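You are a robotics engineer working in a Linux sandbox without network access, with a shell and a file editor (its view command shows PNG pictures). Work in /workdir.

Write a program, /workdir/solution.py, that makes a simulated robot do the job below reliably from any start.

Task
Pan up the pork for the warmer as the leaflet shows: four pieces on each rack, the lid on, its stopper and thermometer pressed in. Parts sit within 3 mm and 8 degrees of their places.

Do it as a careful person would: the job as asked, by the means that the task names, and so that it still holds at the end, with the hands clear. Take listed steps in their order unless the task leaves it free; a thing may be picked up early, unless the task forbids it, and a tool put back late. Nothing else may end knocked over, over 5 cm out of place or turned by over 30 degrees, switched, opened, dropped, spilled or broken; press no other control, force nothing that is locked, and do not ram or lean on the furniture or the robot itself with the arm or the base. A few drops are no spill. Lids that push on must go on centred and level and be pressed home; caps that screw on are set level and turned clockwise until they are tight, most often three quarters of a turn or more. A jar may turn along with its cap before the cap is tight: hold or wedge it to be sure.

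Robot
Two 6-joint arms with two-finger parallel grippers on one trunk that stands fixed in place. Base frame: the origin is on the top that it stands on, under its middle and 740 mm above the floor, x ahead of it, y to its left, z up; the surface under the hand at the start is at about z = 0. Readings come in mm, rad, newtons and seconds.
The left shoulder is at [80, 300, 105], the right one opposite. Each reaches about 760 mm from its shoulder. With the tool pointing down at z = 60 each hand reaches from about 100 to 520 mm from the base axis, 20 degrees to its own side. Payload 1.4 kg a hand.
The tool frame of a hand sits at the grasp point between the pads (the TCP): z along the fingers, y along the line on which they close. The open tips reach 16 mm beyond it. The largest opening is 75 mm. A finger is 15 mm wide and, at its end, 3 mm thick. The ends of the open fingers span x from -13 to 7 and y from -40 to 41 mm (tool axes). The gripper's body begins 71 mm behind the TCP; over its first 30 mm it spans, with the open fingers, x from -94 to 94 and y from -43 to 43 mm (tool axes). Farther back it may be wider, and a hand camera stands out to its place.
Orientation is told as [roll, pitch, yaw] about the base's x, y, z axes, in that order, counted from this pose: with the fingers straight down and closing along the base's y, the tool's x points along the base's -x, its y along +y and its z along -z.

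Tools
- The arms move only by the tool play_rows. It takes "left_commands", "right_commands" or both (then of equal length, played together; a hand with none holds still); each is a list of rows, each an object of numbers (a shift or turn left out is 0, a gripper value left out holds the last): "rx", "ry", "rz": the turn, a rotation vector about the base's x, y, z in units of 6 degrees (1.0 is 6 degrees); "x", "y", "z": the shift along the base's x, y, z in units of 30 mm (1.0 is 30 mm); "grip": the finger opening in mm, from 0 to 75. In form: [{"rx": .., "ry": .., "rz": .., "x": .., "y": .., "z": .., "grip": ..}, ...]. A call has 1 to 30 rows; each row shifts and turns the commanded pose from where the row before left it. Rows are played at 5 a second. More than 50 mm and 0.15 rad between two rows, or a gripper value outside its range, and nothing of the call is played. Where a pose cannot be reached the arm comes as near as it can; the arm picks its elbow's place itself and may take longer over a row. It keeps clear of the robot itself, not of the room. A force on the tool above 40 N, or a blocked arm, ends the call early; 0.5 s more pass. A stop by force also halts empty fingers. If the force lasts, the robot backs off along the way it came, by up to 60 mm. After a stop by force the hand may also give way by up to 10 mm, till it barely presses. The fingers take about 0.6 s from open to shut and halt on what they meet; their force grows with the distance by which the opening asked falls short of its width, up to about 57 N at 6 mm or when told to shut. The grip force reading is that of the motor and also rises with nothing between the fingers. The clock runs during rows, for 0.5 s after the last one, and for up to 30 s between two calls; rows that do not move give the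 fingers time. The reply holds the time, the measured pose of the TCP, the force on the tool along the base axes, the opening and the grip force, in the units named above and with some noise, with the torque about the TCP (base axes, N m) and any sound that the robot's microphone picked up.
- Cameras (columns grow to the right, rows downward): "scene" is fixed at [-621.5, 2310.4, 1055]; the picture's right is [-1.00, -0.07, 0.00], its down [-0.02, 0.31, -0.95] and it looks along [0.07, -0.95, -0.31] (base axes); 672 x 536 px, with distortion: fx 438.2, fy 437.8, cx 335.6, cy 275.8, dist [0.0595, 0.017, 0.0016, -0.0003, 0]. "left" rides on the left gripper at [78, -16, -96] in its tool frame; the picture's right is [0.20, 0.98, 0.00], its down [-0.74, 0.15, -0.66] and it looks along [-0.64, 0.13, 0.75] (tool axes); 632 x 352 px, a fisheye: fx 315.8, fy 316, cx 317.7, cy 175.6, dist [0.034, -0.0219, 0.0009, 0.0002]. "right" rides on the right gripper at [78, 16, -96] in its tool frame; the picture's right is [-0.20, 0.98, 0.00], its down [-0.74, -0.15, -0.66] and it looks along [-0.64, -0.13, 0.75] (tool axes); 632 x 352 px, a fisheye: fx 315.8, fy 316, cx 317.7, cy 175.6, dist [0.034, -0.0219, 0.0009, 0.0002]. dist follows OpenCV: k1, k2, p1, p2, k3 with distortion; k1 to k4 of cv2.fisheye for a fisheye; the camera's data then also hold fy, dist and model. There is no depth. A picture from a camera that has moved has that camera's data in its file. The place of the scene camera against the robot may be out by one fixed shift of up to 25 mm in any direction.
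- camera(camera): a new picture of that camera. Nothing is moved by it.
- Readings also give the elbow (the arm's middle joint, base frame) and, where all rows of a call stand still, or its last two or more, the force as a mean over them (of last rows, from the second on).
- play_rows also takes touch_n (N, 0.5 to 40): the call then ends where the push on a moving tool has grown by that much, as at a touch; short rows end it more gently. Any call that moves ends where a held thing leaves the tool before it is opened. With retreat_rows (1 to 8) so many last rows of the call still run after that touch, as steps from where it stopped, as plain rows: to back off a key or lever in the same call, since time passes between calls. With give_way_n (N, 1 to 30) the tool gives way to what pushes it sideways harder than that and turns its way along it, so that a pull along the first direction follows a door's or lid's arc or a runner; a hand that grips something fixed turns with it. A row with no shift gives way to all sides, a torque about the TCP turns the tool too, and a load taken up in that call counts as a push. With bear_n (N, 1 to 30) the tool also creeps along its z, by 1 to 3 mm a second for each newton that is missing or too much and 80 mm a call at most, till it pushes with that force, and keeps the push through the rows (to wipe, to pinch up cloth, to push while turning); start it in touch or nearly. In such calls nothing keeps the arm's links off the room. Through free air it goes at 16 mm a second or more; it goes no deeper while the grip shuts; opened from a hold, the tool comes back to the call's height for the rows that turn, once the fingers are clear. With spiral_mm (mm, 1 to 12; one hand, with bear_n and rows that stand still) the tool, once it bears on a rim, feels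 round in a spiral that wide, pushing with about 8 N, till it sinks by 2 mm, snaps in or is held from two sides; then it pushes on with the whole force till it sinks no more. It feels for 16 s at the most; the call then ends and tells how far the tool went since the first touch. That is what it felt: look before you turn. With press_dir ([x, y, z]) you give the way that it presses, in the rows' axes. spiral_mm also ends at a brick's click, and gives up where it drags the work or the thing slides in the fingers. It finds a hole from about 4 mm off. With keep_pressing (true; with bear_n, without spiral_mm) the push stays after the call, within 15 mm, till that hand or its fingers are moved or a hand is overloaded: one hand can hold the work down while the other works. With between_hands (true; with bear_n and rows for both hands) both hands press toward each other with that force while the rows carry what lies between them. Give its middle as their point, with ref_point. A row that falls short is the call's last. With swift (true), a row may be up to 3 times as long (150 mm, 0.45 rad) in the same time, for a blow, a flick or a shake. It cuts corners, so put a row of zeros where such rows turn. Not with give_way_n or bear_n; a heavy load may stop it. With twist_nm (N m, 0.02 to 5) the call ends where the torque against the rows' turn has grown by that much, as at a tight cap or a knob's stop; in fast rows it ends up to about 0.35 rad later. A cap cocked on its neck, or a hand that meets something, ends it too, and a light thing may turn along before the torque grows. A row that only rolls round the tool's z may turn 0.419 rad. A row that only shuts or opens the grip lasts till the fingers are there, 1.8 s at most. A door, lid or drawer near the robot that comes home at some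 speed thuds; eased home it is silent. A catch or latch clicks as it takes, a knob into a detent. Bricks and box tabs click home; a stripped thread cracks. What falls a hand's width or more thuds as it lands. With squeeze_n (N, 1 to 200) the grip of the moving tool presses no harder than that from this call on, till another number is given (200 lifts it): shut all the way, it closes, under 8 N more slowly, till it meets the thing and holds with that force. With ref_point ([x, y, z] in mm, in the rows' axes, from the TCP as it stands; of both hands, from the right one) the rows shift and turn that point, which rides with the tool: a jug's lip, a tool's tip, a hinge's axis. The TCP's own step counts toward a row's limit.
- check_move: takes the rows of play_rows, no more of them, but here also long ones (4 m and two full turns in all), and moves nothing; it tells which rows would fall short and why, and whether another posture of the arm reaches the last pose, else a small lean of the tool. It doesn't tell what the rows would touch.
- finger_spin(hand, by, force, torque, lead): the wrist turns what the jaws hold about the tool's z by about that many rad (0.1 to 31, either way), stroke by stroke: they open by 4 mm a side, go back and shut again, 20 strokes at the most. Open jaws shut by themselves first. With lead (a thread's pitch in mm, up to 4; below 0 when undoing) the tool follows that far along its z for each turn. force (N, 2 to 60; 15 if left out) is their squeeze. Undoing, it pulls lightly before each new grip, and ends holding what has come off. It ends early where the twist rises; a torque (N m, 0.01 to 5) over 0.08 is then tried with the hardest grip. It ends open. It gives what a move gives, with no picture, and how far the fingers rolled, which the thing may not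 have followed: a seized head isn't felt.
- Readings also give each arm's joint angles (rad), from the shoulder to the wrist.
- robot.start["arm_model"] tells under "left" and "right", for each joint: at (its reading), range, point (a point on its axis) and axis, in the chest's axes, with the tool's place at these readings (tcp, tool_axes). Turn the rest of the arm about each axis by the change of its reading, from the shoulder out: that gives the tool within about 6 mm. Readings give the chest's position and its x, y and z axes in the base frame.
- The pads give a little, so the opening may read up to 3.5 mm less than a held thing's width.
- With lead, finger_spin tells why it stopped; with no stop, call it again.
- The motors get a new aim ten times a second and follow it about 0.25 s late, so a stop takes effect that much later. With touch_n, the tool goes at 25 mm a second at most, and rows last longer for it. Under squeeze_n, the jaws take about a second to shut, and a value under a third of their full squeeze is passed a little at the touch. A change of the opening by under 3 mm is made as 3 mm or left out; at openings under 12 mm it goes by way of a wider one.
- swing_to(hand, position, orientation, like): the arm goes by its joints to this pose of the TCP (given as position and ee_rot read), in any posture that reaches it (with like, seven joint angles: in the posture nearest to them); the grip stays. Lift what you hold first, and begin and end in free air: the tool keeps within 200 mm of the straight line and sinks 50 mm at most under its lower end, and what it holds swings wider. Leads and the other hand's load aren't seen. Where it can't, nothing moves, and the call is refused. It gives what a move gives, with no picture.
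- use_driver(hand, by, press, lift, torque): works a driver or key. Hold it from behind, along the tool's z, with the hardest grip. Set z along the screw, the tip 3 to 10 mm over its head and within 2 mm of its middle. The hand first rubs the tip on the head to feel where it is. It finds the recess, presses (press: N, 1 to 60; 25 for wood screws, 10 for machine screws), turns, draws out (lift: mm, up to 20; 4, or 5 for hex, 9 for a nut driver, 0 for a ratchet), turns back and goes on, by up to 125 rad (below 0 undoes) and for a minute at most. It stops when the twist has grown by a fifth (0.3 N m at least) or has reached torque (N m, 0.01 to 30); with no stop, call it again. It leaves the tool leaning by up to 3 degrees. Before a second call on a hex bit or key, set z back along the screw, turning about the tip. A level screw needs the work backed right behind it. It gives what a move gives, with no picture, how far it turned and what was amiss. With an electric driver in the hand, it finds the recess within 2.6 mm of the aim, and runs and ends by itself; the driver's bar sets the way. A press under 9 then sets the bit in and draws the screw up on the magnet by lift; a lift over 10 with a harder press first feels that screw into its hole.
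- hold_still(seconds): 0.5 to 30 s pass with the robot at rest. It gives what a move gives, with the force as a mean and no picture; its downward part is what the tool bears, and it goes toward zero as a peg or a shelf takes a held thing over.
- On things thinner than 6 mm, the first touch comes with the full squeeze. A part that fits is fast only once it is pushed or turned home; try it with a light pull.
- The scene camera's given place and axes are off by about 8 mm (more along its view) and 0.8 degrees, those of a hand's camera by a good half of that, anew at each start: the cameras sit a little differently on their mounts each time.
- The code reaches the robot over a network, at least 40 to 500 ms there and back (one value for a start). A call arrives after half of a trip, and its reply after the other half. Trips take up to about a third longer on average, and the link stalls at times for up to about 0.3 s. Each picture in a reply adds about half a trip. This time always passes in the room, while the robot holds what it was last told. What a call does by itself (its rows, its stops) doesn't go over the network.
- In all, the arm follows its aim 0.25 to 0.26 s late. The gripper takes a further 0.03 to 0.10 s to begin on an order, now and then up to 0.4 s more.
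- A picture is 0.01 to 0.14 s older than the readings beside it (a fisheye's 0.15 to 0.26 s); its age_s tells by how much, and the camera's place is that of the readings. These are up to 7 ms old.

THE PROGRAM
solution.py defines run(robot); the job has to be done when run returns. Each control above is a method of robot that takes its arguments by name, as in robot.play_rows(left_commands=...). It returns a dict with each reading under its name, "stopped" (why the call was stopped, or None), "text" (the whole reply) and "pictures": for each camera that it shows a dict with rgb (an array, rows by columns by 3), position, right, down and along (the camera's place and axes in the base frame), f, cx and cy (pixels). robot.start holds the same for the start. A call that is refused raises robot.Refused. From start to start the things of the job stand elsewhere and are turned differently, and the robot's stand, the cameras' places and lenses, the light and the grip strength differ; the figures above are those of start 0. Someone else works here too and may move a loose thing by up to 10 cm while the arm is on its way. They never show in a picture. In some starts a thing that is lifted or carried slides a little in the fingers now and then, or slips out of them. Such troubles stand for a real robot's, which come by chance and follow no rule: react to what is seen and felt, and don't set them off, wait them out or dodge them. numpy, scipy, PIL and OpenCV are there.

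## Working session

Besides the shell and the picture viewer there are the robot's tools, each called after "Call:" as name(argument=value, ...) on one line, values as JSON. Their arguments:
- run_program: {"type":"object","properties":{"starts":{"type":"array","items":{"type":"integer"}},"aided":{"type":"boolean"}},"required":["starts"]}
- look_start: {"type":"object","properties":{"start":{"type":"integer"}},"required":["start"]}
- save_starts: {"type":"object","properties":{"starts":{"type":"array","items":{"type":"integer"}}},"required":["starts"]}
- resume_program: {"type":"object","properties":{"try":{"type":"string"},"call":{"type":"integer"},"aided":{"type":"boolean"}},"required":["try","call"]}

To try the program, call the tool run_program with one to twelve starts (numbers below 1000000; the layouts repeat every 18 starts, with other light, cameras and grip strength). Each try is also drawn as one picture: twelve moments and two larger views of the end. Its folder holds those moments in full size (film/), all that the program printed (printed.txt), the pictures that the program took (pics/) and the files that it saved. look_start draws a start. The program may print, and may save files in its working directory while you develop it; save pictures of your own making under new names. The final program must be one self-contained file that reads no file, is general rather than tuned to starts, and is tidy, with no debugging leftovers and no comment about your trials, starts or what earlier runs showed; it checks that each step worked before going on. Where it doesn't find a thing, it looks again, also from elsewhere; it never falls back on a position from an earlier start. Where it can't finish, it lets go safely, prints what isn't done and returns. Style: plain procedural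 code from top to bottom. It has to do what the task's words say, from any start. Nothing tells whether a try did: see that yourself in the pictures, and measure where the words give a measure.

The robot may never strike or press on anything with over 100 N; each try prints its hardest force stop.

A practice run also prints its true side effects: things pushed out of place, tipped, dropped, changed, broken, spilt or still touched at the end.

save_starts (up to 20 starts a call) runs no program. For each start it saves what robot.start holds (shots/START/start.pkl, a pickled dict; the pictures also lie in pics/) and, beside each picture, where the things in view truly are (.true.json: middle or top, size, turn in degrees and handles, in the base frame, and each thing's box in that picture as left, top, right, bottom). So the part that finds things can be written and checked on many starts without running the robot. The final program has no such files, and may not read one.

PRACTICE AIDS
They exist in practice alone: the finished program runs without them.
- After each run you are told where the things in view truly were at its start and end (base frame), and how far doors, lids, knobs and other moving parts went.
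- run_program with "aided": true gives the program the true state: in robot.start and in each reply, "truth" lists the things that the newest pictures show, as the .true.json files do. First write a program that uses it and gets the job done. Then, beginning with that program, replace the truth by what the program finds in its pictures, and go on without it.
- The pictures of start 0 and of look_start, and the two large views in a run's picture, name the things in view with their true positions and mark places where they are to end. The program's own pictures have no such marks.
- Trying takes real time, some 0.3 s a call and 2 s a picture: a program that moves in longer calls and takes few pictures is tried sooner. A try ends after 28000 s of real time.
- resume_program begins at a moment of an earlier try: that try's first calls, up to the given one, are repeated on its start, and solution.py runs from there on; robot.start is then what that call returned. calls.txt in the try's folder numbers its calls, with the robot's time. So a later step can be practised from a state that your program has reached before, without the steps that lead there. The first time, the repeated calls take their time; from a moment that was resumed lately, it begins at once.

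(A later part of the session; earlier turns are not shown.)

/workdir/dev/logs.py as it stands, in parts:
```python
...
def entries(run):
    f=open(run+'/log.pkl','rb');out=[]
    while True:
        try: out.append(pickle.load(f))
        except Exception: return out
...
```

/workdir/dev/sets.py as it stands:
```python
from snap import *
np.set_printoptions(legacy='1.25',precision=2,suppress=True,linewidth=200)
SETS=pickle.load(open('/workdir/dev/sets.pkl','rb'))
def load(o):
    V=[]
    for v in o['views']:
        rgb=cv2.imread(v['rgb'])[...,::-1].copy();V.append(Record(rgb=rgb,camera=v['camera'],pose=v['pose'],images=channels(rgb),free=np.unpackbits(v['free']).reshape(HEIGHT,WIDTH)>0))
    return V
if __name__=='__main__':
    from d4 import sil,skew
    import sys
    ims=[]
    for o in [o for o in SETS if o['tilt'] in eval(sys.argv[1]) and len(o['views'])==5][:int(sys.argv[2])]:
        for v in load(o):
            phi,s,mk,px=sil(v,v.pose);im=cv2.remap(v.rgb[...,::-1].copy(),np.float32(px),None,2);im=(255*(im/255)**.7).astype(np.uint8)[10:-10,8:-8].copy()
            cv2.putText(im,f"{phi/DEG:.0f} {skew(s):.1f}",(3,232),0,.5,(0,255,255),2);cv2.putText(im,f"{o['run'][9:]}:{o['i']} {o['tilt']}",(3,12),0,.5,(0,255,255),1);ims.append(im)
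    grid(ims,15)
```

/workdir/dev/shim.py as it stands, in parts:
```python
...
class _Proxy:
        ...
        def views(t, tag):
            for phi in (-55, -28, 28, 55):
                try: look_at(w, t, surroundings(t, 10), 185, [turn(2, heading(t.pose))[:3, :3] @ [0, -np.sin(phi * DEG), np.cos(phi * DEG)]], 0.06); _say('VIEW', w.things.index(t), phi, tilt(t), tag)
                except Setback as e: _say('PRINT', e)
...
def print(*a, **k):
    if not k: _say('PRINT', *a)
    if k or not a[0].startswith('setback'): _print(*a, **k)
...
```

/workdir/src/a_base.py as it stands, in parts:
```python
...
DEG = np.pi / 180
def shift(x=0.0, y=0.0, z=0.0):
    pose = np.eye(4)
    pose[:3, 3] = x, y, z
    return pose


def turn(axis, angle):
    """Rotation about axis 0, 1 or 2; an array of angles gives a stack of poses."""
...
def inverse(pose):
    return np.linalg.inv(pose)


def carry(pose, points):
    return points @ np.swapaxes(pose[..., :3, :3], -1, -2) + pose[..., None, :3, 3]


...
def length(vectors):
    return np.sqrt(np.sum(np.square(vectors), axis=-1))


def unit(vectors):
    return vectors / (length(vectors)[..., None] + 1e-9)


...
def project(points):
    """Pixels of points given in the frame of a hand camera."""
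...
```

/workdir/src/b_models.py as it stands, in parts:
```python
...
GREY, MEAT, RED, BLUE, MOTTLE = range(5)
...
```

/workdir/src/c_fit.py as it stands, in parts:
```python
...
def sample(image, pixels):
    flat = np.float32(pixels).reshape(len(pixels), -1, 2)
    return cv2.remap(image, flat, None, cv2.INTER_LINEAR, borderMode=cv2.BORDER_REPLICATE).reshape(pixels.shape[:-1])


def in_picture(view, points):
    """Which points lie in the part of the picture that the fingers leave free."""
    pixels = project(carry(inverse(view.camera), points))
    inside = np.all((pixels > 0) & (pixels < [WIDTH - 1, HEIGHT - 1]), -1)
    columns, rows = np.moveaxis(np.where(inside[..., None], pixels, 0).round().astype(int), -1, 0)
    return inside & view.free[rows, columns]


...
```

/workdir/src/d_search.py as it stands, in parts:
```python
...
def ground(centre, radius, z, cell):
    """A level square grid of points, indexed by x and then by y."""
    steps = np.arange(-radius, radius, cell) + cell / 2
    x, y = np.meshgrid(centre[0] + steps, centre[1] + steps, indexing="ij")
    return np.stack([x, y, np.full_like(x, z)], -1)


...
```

View /workdir/v/a.jpg

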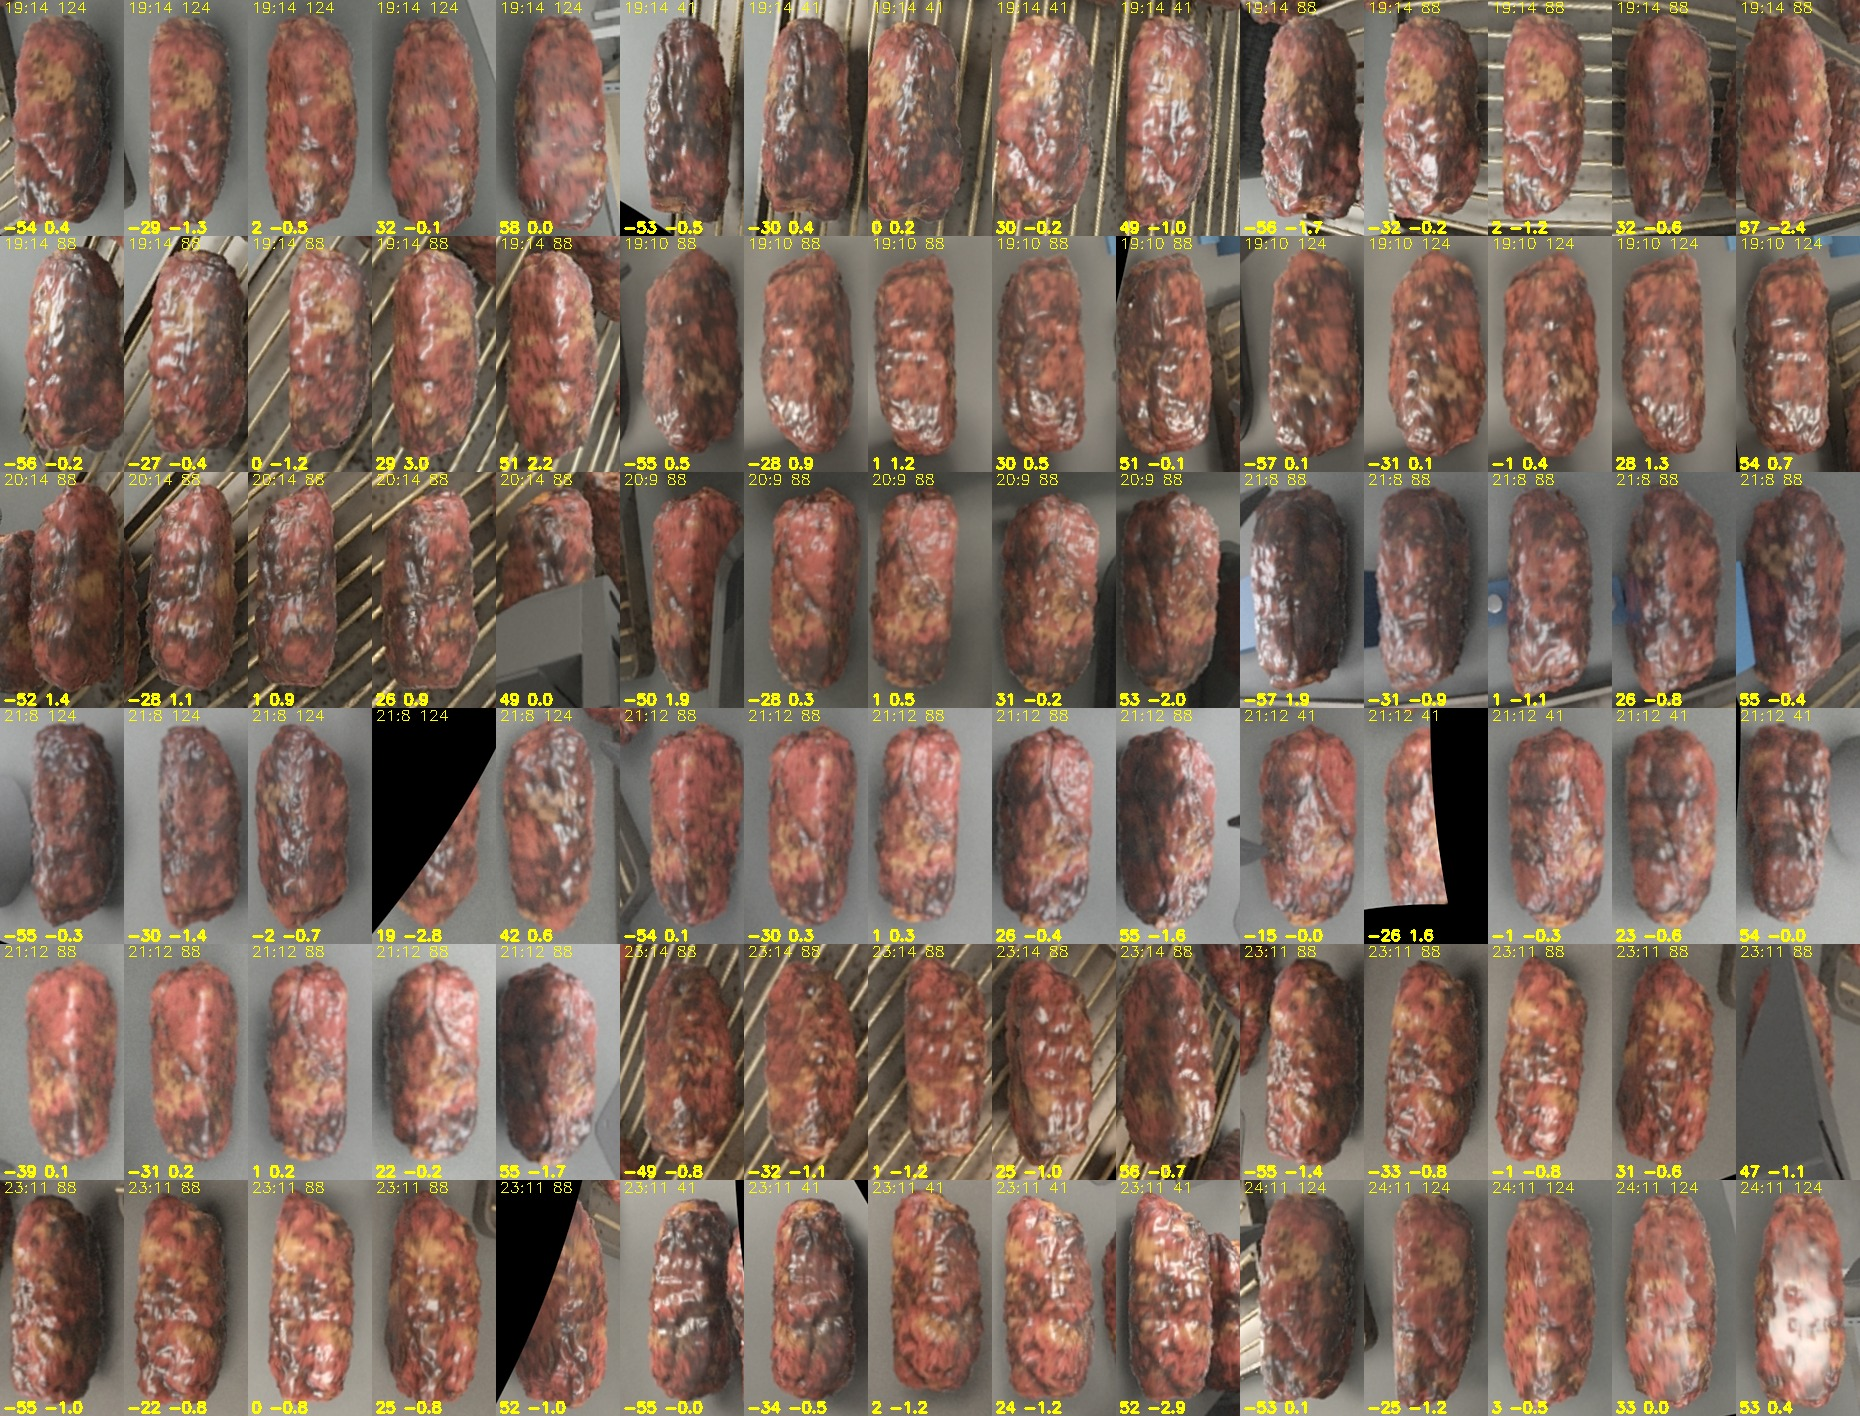

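```bash
cd /workdir; cat > dev/d9.py <<'E'
import glob,re,collections,numpy as np,pickle
D={(d[0],d[1]):d[4] for d in pickle.load(open('dev/views.pkl','rb')) if d[3]==0}
W=collections.defaultdict(list)
for p in sorted(glob.glob('/workdir/runs/015_*')):
    run=p.split('/')[-1];tl=None
    for l in open(p+'/dev.txt'):
        a=l.split()
        if len(a)<4: continue
        if a[2]=='VIEW' and a[4]=='0': tl=D[max(k for k in D if k[0]==run and k[1]<=int(a[0][1:]))]
        if a[2]=='PLAN': t=abs(int(a[-1]))
        if a[2]=='grip' and a[3]=='(0,': W[tl,round(t/5)*5].append(float(a[5]))
for k in sorted(W,key=lambda k:(k[0] or 0,k[1])): print(k,*sorted(W[k]))
E
python3 dev/d9.py; grep -h "grip (0, 25)" runs/014_*/dev.txt | awk '{print $6}' | sort -n | tr '\n' ' '
```

```text
(0, 0) 41.0 41.5
(0, 5) 40.9 41.4
(0, 10) 42.1 42.1 42.1 42.1 42.6 43.0
(0, 15) 42.8
(0, 20) 43.0 43.2 43.2 43.4 43.4 43.4 43.5 43.5 43.6 43.6 43.6 43.6 43.6 43.7 43.7 43.7 43.7 43.7 43.7 43.8 43.8 43.8 43.9 43.9 44.0 44.0 44.0 44.0 44.0 44.1 44.1 44.1 44.1 44.1 44.3
(0, 25) 39.8 43.4 43.6 43.6 43.6 43.6 43.7 43.8 43.8 43.9 44.0 44.0 44.0 44.1 44.1 44.1 44.1 44.2 44.3 44.3 44.3 44.5
(0, 30) 43.4 43.7
(0, 35) 39.9 43.2 43.5 43.5 43.5 43.5 43.5 43.6 43.8 43.9
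(0, 40) 38.4 44.1
(18, 25) 44.0
(18, 30) 44.5
(20, 30) 44.6
(31, 25) 44.7
(41, 10) 44.0
(41, 15) 44.2 44.5
(41, 30) 40.7
(88, 5) 38.1 38.2
(88, 20) 39.9 40.4 40.7 42.4
(88, 25) 44.3
(88, 30) 40.0 41.6 43.0
(88, 35) 39.0 39.7 43.9 43.9
(88, 40) 34.9 36.9 43.9 44.0
(88, 45) 41.9
(124, 5) 41.3
(124, 10) 41.7
(124, 20) 38.1
(124, 25) 37.6 38.2 39.0 43.6
(124, 30) 44.0
(124, 40) 39.4
(180, 10) 42.0
(180, 20) 43.2
(180, 45) 42.0
40.7 40.8 41.0 41.0 41.0 41.0 41.0 41.0 41.0 41.0 41.0 41.0 41.0 41.0 41.0 41.1 41.1 41.1 41.1 41.1 41.1 41.1 41.1 41.1 41.1 41.1 41.1 41.1 41.1 41.2 41.2 41.2 41.2 41.2 41.4 41.4 41.5 42.2 42.9 42.9 43.0 43.8 
```

```bash
cd /workdir; cat > dev/d10.py <<'E'
from sets import *
import time,sys
def patch(v,P,hx,hy,ch=MOTTLE):
    g=ground((0,0),hx,0,1)[:,hx-hy:hx+hy];pts=carry(P,g)
    return sample(v.images[ch],project(carry(inverse(v.camera),pts))),in_picture(v,pts).mean(),sample(v.images[MEAT],project(carry(inverse(v.camera),pts)))
def flat(V,pose,rho,hx=34,hy=12):
    best=[]
    P=pose@shift(z=20 if abs(rho)==180 else 22)@turn(0,rho*DEG)@shift(z=-20)
    inc=[-unit(v.camera[:3,3]-P[:3,3])@P[:3,2] for v in V]
    U=[v for v,c in zip(V,inc) if c>.3]
    for a,b in zip(U,U[1:]):
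        if length(unit(a.camera[:3,3]-P[:3,3])-unit(b.camera[:3,3]-P[:3,3]))<.25: continue
        s=-1
        for dz in (-2,0,2):
          for dr in (-6,0,6):
            for dp in (-3,0,3):
                Q=P@shift(z=dz)@turn(0,dr*DEG)@turn(1,dp*DEG);A,fa,_=patch(a,Q,hx,hy);B,fb,_=patch(b,Q,hx+4,hy+4)
                if min(fa,fb)>.9: s=max(s,cv2.matchTemplate(B,A,cv2.TM_CCOEFF_NORMED).max())
        best.append(s)
    return max(best,default=np.nan)
R=[]
for o in SETS:
    V=load(o);pose=V[min(2,len(V)-1)].pose
    r=[flat(V,pose,rho) for rho in (-124,-88,88,124,180)];R.append((o['tilt'],o['run'][9:],o['i'],np.array(r)))
for r in sorted(R,key=lambda r:r[0]): print(*r)
E
OMP_NUM_THREADS=1 python3 dev/d10.py
```

```text
0 19 7 [ 0.83 -1.    0.83  0.74  0.87]
0 19 12 [0.76 0.84 0.98 0.95 0.96]
0 19 10 [0.79  nan 0.88 0.73 0.88]
0 19 11 [0.8   nan 0.87 0.73 0.93]
0 20 11 [0.78 0.75  nan 0.79 0.94]
0 20 14 [0.81 0.81 0.96 0.89 0.89]
0 20 9 [0.8  0.89 0.76 0.77 0.89]
0 20 8 [0.35  nan 0.89 0.82 0.87]
0 21 11 [0.74 0.65 0.81 0.86 0.9 ]
0 21 8 [0.81 0.87 0.81 0.81 0.84]
0 21 12 [0.9  0.88 0.93 0.91 0.92]
0 21 10 [0.84 0.82 0.93 0.86 0.9 ]
0 23 8 [0.9  0.9  0.83 0.73 0.78]
0 23 14 [0.76 0.06 0.95 0.94 0.91]
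0 23 12 [0.88 0.94 0.83 0.75 0.89]
0 23 7 [0.79 0.84 0.92 0.89 0.89]
0 24 7 [0.84 0.84 0.82 0.87 0.88]
0 24 9 [0.67 0.8  0.91 0.84 0.88]
0 24 8 [0.86 0.89 0.73 0.79 0.91]
0 25 11 [0.85  nan 0.83 0.82 0.81]
0 25 9 [0.71 0.64 0.93 0.85 0.88]
0 25 10 [0.77 0.72 0.72 0.76 0.9 ]
0 25 8 [0.74 0.82 0.83 0.91 0.87]
0 26 8 [-1.     nan  0.71  0.75  0.91]
0 26 7 [0.8  0.85 0.86 0.85 0.87]
0 26 13 [0.8  0.85 0.89 0.85 0.91]
0 26 9 [0.72  nan  nan 0.81 0.9 ]
0 27 8 [0.84 0.89 0.91 0.94 0.91]
0 27 9 [0.72 0.86  nan 0.74 0.9 ]
0 27 11 [0.84  nan 0.94 0.81 0.87]
0 27 7 [0.78  nan  nan 0.81 0.92]
0 28 11 [0.86 0.9  0.84 0.71 0.88]
0 28 13 [0.82 0.84 0.88 0.86 0.92]
0 28 9 [0.76 0.87 0.86 0.88 0.83]
0 28 8 [0.83 0.76 0.86 0.85 0.88]
0 30 9 [0.66  nan 0.86 0.83 0.83]
0 32 13 [0.77 0.81 0.89 0.83 0.9 ]
0 32 10 [0.78  nan 0.84 0.83 0.9 ]
0 32 11 [0.74  nan  nan 0.65 0.93]
0 34 8 [0.86  nan 0.88 0.81 0.88]
0 34 7 [0.85 0.93 0.82 0.73 0.92]
0 34 11 [0.77 0.82 0.83 0.84 0.85]
18 23 11 [0.92 0.89 0.75 0.72 0.75]
18 32 8 [0.88 0.68 0.74 0.86 0.84]
20 30 11 [0.69 0.77 0.89 0.72 0.81]
41 19 14 [0.88 0.8  0.79 0.87 0.54]
41 21 12 [ 0.88   nan   nan -1.    0.82]
41 23 11 [0.88  nan 0.77 0.82 0.85]
41 24 9 [0.88  nan 0.37 0.72 0.7 ]
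41 27 9 [0.27  nan 0.54 0.49 0.7 ]
41 30 14 [0.78 0.67 0.79 0.88 0.76]
41 34 7 [0.84 0.58 0.88 0.91 0.76]
51 24 9 [0.66  nan 0.76 0.89 0.72]
88 19 14 [0.68 0.88 0.81 0.74 0.83]
88 19 14 [0.59 0.39 0.61 0.77 0.87]
88 19 10 [0.7  0.7  0.57 0.89 0.94]
88 20 14 [ 0.78 -1.    0.87  0.77  0.83]
88 20 9 [0.83 0.85 0.45 0.61 0.91]
88 21 8 [0.83 0.71 0.76 0.78 0.91]
88 21 12 [0.84 0.7  0.7  0.64 0.91]
88 21 12 [0.92  nan  nan 0.6  0.94]
88 23 14 [0.75  nan 0.92 0.88 0.7 ]
88 23 11 [ 0.59 -1.    0.82  0.74  0.73]
88 23 11 [ 0.65 -1.     nan  0.85  0.91]
88 24 11 [0.63 0.15 0.61 0.51 0.67]
88 24 7 [0.88 0.77  nan 0.39 0.83]
88 25 12 [0.52 0.2   nan 0.81 0.83]
88 25 9 [0.81 0.69 0.76 0.69 0.81]
88 26 7 [0.68 0.91 0.81 0.58 0.67]
88 26 7 [0.65 0.87 0.77 0.78 0.91]
88 26 13 [0.66 0.16 0.68 0.74 0.87]
88 26 9 [0.16  nan 0.71 0.71 0.78]
88 27 8 [0.75  nan 0.75 0.74 0.86]
88 28 13 [0.89 0.87  nan 0.71 0.89]
88 30 10 [0.57 0.71 0.57 0.49 0.64]
88 30 9 [0.8  0.67 0.32 0.74 0.89]
88 30 9 [0.86 0.77  nan 0.86 0.95]
88 32 13 [0.78  nan  nan 0.7  0.77]
88 32 8 [0.87 0.77 0.62 0.56 0.85]
88 32 8 [0.89 0.73 0.67 0.68 0.87]
88 32 8 [0.54  nan 0.75 0.71 0.85]
88 34 13 [0.93 0.89 0.82 0.76 0.94]
88 34 13 [0.83  nan 0.71 0.71 0.77]
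88 34 13 [0.86 0.84 0.76 0.82 0.94]
124 19 14 [0.92 0.9  0.86 0.9  0.82]
124 19 10 [0.88 0.81 0.83 0.79 0.82]
124 21 8 [-1.     nan  0.84  0.89  0.62]
124 24 11 [0.9  0.89 0.8  0.89 0.85]
124 24 11 [0.9  0.65 0.85 0.84 0.66]
124 26 7 [0.88 0.78 0.75 0.89 0.63]
124 26 13 [0.85  nan 0.85 0.86 0.78]
124 27 12 [0.93  nan 0.86 0.9  0.8 ]
124 28 14 [0.59 0.48 0.88 0.89 0.67]
124 30 14 [0.95 0.9  0.84 0.86 0.75]
124 30 14 [0.89 0.72 0.37 0.63 0.65]
124 30 10 [0.94 0.83 0.8  0.88 0.86]
124 30 9 [0.95  nan  nan 0.9  0.79]
180 21 8 [0.65 0.78 0.71 0.66 0.84]
180 23 14 [0.74 0.74 0.81 0.57 0.57]
180 24 11 [0.66 0.74  nan 0.48 0.85]
180 26 13 [0.67  nan 0.8  0.77 0.9 ]
180 30 14 [0.8  0.84 0.84 0.75 0.78]
```

```bash
cd /workdir; cat > dev/d11.py <<'E'
from sets import *
def edges(v,half=38):
    c=v.pose@shift(z=21);e=(inverse(c)@v.camera)[:3,3];phi=np.arctan2(-e[1],e[2]);P=c@turn(0,phi)
    out=[]
    for side in (-1,1):
        x,y=np.meshgrid(np.arange(-half,half+1,1.),side*np.arange(8,30,.25),indexing='ij');pts=carry(P,np.stack([x,y,0*x],-1))
        if in_picture(v,pts).mean()<.97: out.append(np.nan);continue
        m=sample(v.images[MEAT],project(carry(inverse(v.camera),pts)))
        m=np.clip((m-.36)/.3,0,1);m=np.maximum.accumulate(m[:,::-1],1);r=m.sum(1)*.25
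        if r.max()>21: out.append(np.nan);continue
        res=r-np.polyval(np.polyfit(x[:,0],r,1),x[:,0]);out.append(res.std())
    return phi/DEG,out
R=[]
for o in SETS:
    r=[edges(v) for v in load(o)];R.append((o['tilt'],o['run'][9:],o['i'],' '.join(f'{p:4.0f}:{a:.2f}/{b:.2f}' for p,(a,b) in r).replace('nan',' -- ')))
for r in sorted(R,key=lambda r:r[0]):
    if r[0]>0 or int(r[1])<24: print('%3d %s %2d %s'%r)
E
OMP_NUM_THREADS=1 python3 dev/d11.py
```

```text
  0 19  7  -59:1.47/0.76  -29:1.02/0.94   -1:1.29/0.95   33: -- /2.21   53: -- /1.79
  0 19 12  -32:1.61/1.10  -32:1.80/1.07   -3:1.46/1.07   26:0.94/1.42   53:0.53/2.47
  0 19 10  -54: -- /0.99  -30:1.49/1.06   -0:0.97/1.05   22:1.49/1.78   56: -- /2.92
  0 19 11  -54: -- / --   -32: -- /1.90    0:0.96/1.05   24:1.69/1.33   57: -- / -- 
  0 20 11  -41:1.27/1.55  -19:1.07/1.07    3:1.05/0.94   27:2.19/2.03   58: -- /2.37
  0 20 14  -53: -- /0.72  -38:1.61/0.69    0:0.54/1.35   29:0.56/1.35   56: -- /1.84
  0 20  9  -57:1.45/ --   -31:1.98/2.00   -2:0.99/1.51   28:1.00/0.77   54:0.87/1.34
  0 20  8  -56: -- /1.37  -30: -- /1.40   -1:1.30/1.09   28:1.41/1.14
  0 21 11  -51: -- /0.69  -28:2.53/0.54   -0:1.25/0.50   26:0.78/1.39   55: -- / -- 
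  0 21  8  -61: -- /1.39  -32:2.02/1.39   -1:1.41/0.57   28:1.22/1.93   50:1.19/1.97
  0 21 12  -51:1.22/ --   -33:0.92/ --     1:0.94/1.38   27:1.04/0.85   53:2.74/3.54
  0 21 10  -56:2.40/1.14  -34:2.12/1.21    2:1.13/1.10   27:1.19/1.02   52:0.79/1.38
  0 23  8  -56: -- / --   -26:1.24/1.17   -0:1.19/1.07   32:1.63/ --    39: -- /1.59
  0 23 14  -40: -- /0.98  -28:1.72/1.33   -2:1.64/1.03   30:2.78/1.42   54:0.00/2.75
  0 23 12  -56:3.24/ --   -30:1.21/ --     2:0.69/1.11   31:1.23/1.39   53:0.92/1.75
  0 23  7  -52:1.51/ --   -28:1.13/ --    -2:1.47/ --    29:0.41/ --    52:0.46/ -- 
 18 23 11  -56:1.48/0.73  -27:0.99/0.62   -1:0.68/2.13   34:0.90/ --    54: -- / -- 
 18 32  8  -55: -- /1.17  -34: -- /1.07   -1:1.44/1.50   27:1.13/1.63   54:0.82/1.42
 20 30 11  -54: -- / --   -29:2.46/1.23   -0:1.06/0.95   27:1.38/ --    56: -- / -- 
 41 19 14  -53:2.35/1.35  -30:1.02/2.46    0: -- /1.37   30: -- /1.45   50:0.59/1.20
 41 21 12  -15: -- /1.32  -26:1.44/ --    -1:1.20/1.52   23:0.81/1.76   54: -- /0.89
 41 23 11  -55:1.02/ --   -35:0.36/1.49    2:0.38/1.97   24:0.78/ --    52:0.99/ -- 
 41 24  9  -55:0.97/1.03  -26:0.43/1.36   -0: -- /1.76   21:0.76/2.70   54:2.94/ -- 
 41 27  9  -56: -- / --   -32:1.15/ --     0:0.74/ --    24:1.44/ --    56:3.23/ -- 
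 41 30 14  -57: -- /0.41  -33:2.04/1.01   -2:1.72/0.76   29:1.12/0.84   52: -- / -- 
 41 34  7  -53:2.94/1.36  -29:1.36/0.78   -0:1.52/0.39   26:1.23/0.40   53:1.08/1.30
 51 24  9  -56: -- /2.65  -31: -- /1.58    1: -- /1.67   30: -- /1.45   30: -- /0.98
 88 19 14  -56:2.03/ --   -32:1.82/1.58    2:0.55/1.49   32:1.08/ --    58: -- / -- 
 88 19 14  -57:1.07/ --   -27:1.07/ --     0:0.48/ --    29:0.96/ --    51:1.12/ -- 
 88 19 10  -55:1.97/ --   -28:1.62/1.66    1:1.57/0.53   30:1.39/ --    51: -- / -- 
 88 20 14  -52: -- / --   -28: -- /1.33    1: -- /0.48   27:1.61/ --    50: -- / -- 
 88 20  9  -51: -- / --   -28:1.08/1.03    1: -- /0.41   31:1.38/1.51   53:1.57/ -- 
 88 21  8  -57: -- /3.88  -31:2.18/3.32    1:0.55/1.47   26:1.39/1.34   56:1.47/1.83
 88 21 12  -54:1.00/ --   -30:1.03/1.01    1:1.40/0.45   26:1.64/2.05   56: -- / -- 
 88 21 12  -39:0.89/ --   -31:0.99/1.01    1:0.82/0.50   22:1.55/2.15   56: -- /2.92
 88 23 14  -49: -- / --   -32:1.29/2.30    1:0.86/ --    25:0.99/1.65   57: -- / -- 
 88 23 11  -56: -- /2.88  -33:1.17/1.70   -1:0.90/1.47   31:0.91/1.58   47: -- / -- 
 88 23 11  -55: -- /3.11  -22:1.19/1.33    0:0.56/1.10   25:0.68/1.46   52: -- /1.19
 88 24 11  -52:1.20/1.16  -30:1.15/1.18    0:0.00/ --    30:1.09/ --    57:0.83/ -- 
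 88 24  7  -43:1.21/0.81  -26:1.13/0.66    1: -- /0.42   25:2.49/1.54   57: -- /1.94
 88 25 12  -56: -- / --   -23: -- /1.42   -0: -- /0.75   24:0.45/0.98   55:0.00/0.00
 88 25  9  -53:1.31/0.73  -26:1.43/0.77    1: -- /0.46   29:2.77/2.52   53: -- /2.07
 88 26  7  -57: -- / --   -32:1.48/1.57   -2:0.75/1.77   31:1.65/1.48   58: -- / -- 
 88 26  7  -54: -- /1.53  -30: -- /1.74    2:0.71/1.54   27:1.22/1.37   54:2.11/ -- 
 88 26 13  -59:1.07/ --   -32:1.11/ --     1:0.39/1.83   27:0.90/1.16   54: -- /1.54
 88 26  9  -53: -- /1.88  -32:0.61/ --    -0:0.27/ --    24:0.65/1.48
 88 27  8  -53: -- /0.98  -31:1.05/1.07   -1:0.75/ --    24:0.89/1.21   53: -- /0.91
 88 28 13  -58: -- / --   -24:1.52/0.83    0:2.07/0.57   32:1.44/ --    51: -- / -- 
 88 30 10  -56: -- /0.56  -32: -- /0.83   -1: -- /0.00   26: -- /1.09   53: -- / -- 
 88 30  9  -53: -- /0.63  -34: -- /0.47   -1: -- /0.49   25:2.57/1.48   53: -- /2.52
 88 30  9  -56:1.60/0.86  -23:1.22/0.95    1:1.92/1.07   31:2.28/1.39   54: -- /1.43
 88 32 13  -54: -- / --   -23:0.93/1.11    1:0.59/ --    23:0.76/ --    56: -- / -- 
 88 32  8  -59: -- / --   -29:0.94/1.51   -0:0.52/1.94   28:1.19/1.80   56: -- / -- 
 88 32  8  -56:1.21/ --   -26:0.90/1.71   -1:0.63/1.88   25:1.28/1.96   52: -- / -- 
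 88 32  8  -54:1.13/ --   -32:0.97/ --     1:0.55/1.94   23:1.01/1.96   57: -- / -- 
 88 34 13  -50:0.95/0.63  -28:1.02/0.44    1:2.11/1.10   33:2.58/1.53   52:2.97/1.67
 88 34 13  -55:1.55/ --   -32:0.81/1.45   -2:0.49/1.95   23:1.42/1.84   54: -- /1.90
 88 34 13  -55:2.15/1.52  -31:0.77/1.37   -1:0.58/1.52   26:1.33/1.56   52:1.49/1.74
124 19 14  -54:1.46/2.04  -30:0.43/1.53    2:0.76/1.32   32:0.96/1.35   58:1.13/0.93
124 19 10  -57:1.27/ --   -31:1.84/ --    -1:1.46/1.48   28:1.63/0.60   54:1.39/ -- 
124 21  8  -55:1.28/1.71  -30:1.18/1.61   -2:1.44/1.54   19: -- / --    42: -- / -- 
124 24 11  -53: -- /2.35  -25:0.65/1.54    3:0.84/1.32   33:1.00/1.36   53:1.16/ -- 
124 24 11  -56: -- /1.66  -35:0.70/1.54    2:0.97/1.25   27:1.17/ --    58: -- / -- 
124 26  7  -58: -- /2.13  -32: -- /1.75    1:1.46/1.59   28:1.88/1.30   56: -- / -- 
124 26 13  -52:0.81/ --   -30:0.95/ --     0:1.28/1.06   17:1.21/0.78   50:1.22/0.85
124 27 12  -52:0.96/1.55  -31:1.05/1.54    1:1.03/1.24   23:1.13/1.06   53:1.01/0.87
124 28 14  -54: -- /0.94  -28: -- /0.89    1:0.56/0.94   32:0.00/ --    52:0.00/4.28
124 30 14  -53:0.90/1.18  -35:0.61/1.03    1:1.08/1.40   34:0.94/1.17   53:0.96/1.44
124 30 14  -56: -- /0.42  -28: -- /0.76   -2: -- /0.87   27: -- /0.64   56: -- / -- 
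124 30 10  -54:0.99/1.15  -28:1.78/1.01   -0:1.25/0.83   33:1.83/0.80   50:2.15/ -- 
124 30  9  -57: -- / --   -22:0.97/0.77   -1:1.05/0.47   20:1.53/0.42   54:1.83/ -- 
180 21  8  -57:1.55/ --   -30:2.76/1.87    2:0.82/1.06   31:0.96/0.87   53:1.08/ -- 
180 23 14  -58: -- / --   -32: -- /1.61    0:1.62/0.80   28:1.65/ --    55:1.81/ -- 
180 24 11  -58:2.44/ --   -24:1.48/1.34   -0:1.10/1.11   32: -- /1.17   57: -- / -- 
180 26 13  -56:0.96/ --   -27:1.17/1.54   -1: -- /1.12   22: -- / --    53: -- /1.11
180 30 14  -57: -- / --   -37:0.71/1.18    2:0.76/0.36   30:1.80/2.54   56:1.42/ -- 
```

```bash
cd /workdir; cat > dev/tr.py <<'E'
# tr.py run name : when a thing's true place changed
import sys; sys.path.insert(0,'dev')
from logs import *
last=None
for n,name,a,d in entries('runs/'+sys.argv[1]):
    for u in d.get('truth',[]) if name in('camera','start') else []:
        if sys.argv[2] in u['name']:
            c=np.r_[u['centre'],u['tilt']]
            if last is None or np.abs(c-last).max()>2: print('call',n,'(unchanged at',prev if last is not None else 0,')',c,u['yaw']);last=c
            prev=n
E
python3 dev/tr.py 015_start27 stopper; python3 dev/tr.py 015_start21 stopper; python3 dev/tr.py 015_start30 lid; grep -n "can't be set" runs/015_*/dev.txt | cut -c1-60; grep -B5 -A1 "left the tool.*|" runs/015_*/dev.txt | grep -E "grip|TEXT|mottle" | cut -c6-130
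```

```text
call 0 (unchanged at 0 ) [418. 113.  15.   0.] 156.0
call 137 (unchanged at 124 ) [446. 152.  12. 105.] 142.0
call 0 (unchanged at 0 ) [411.  36.  33.   0.] -29.0
call 81 (unchanged at 66 ) [415.  65.  14. 117.] 7.0
call 0 (unchanged at 0 ) [567. 236.  57.   0.] -98.0
call 404 (unchanged at 402 ) [636. 245.  57.   0.] -99.0
runs/015_start24/dev.txt:219:[306 574s] PRINT setback: the p
runs/015_start24/dev.txt:220:[307 576s] PRINT setback: the p
runs/015_start24/dev.txt:221:[308 577s] PRINT setback: the p
runs/015_start24/dev.txt:222:[309 578s] PRINT setback: the p
runs/015_start24/dev.txt:223:[310 579s] PRINT setback: the p
runs/015_start24/dev.txt:224:[311 580s] PRINT setback: the p
runs/015_start24/dev.txt:225:[312 582s] PRINT setback: the p
runs/015_start24/dev.txt:226:[313 583s] PRINT setback: the p
runs/015_start24/dev.txt:227:[314 584s] PRINT setback: the p
runs/015_start24/dev.txt:228:[315 585s] PRINT setback: the p
runs/015_start24/dev.txt:229:[316 586s] PRINT setback: the p
015_start21/dev.txt-[159 301s]   grip (0, 25) 43.5 21.7
015_start21/dev.txt-[160 301s]   mottle True 463 err [-0.7  1.8  0.3] yaw -0.7 tilt 65/0
015_start21/dev.txt:[163 308s]   TEXT stopped in row 8 (right hand): the held thing left the tool; the commanded pose is now 
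015_start23/dev.txt-[319 623s]   grip (0, 25) 39.7 20.7
015_start23/dev.txt-[320 623s]   mottle True 322 err [-3.6 -5.8  7.3] yaw 4.4 tilt 35/87
015_start23/dev.txt:[322 627s]   TEXT stopped in row 4 (left hand): the held thing left the tool; the commanded pose is now t
015_start27/dev.txt-[334 595s]   grip (0, 25) 38.4 21.5
015_start27/dev.txt-[335 595s]   mottle True 308 err [-0.   7.8  9.4] yaw -1.5 tilt 65/7
015_start27/dev.txt:[337 598s]   TEXT stopped in row 5 (left hand): the held thing left the tool; the commanded pose is now t
015_start34/dev.txt-[121 279s]   grip (0, 25) 40.0 20.8
015_start34/dev.txt-[122 279s]   mottle True 230 err [-2.8 -5.9  7.5] yaw 2.0 tilt 35/87
015_start34/dev.txt:[124 284s]   TEXT stopped in row 4 (left hand): the held thing left the tool; the commanded pose is now t
```

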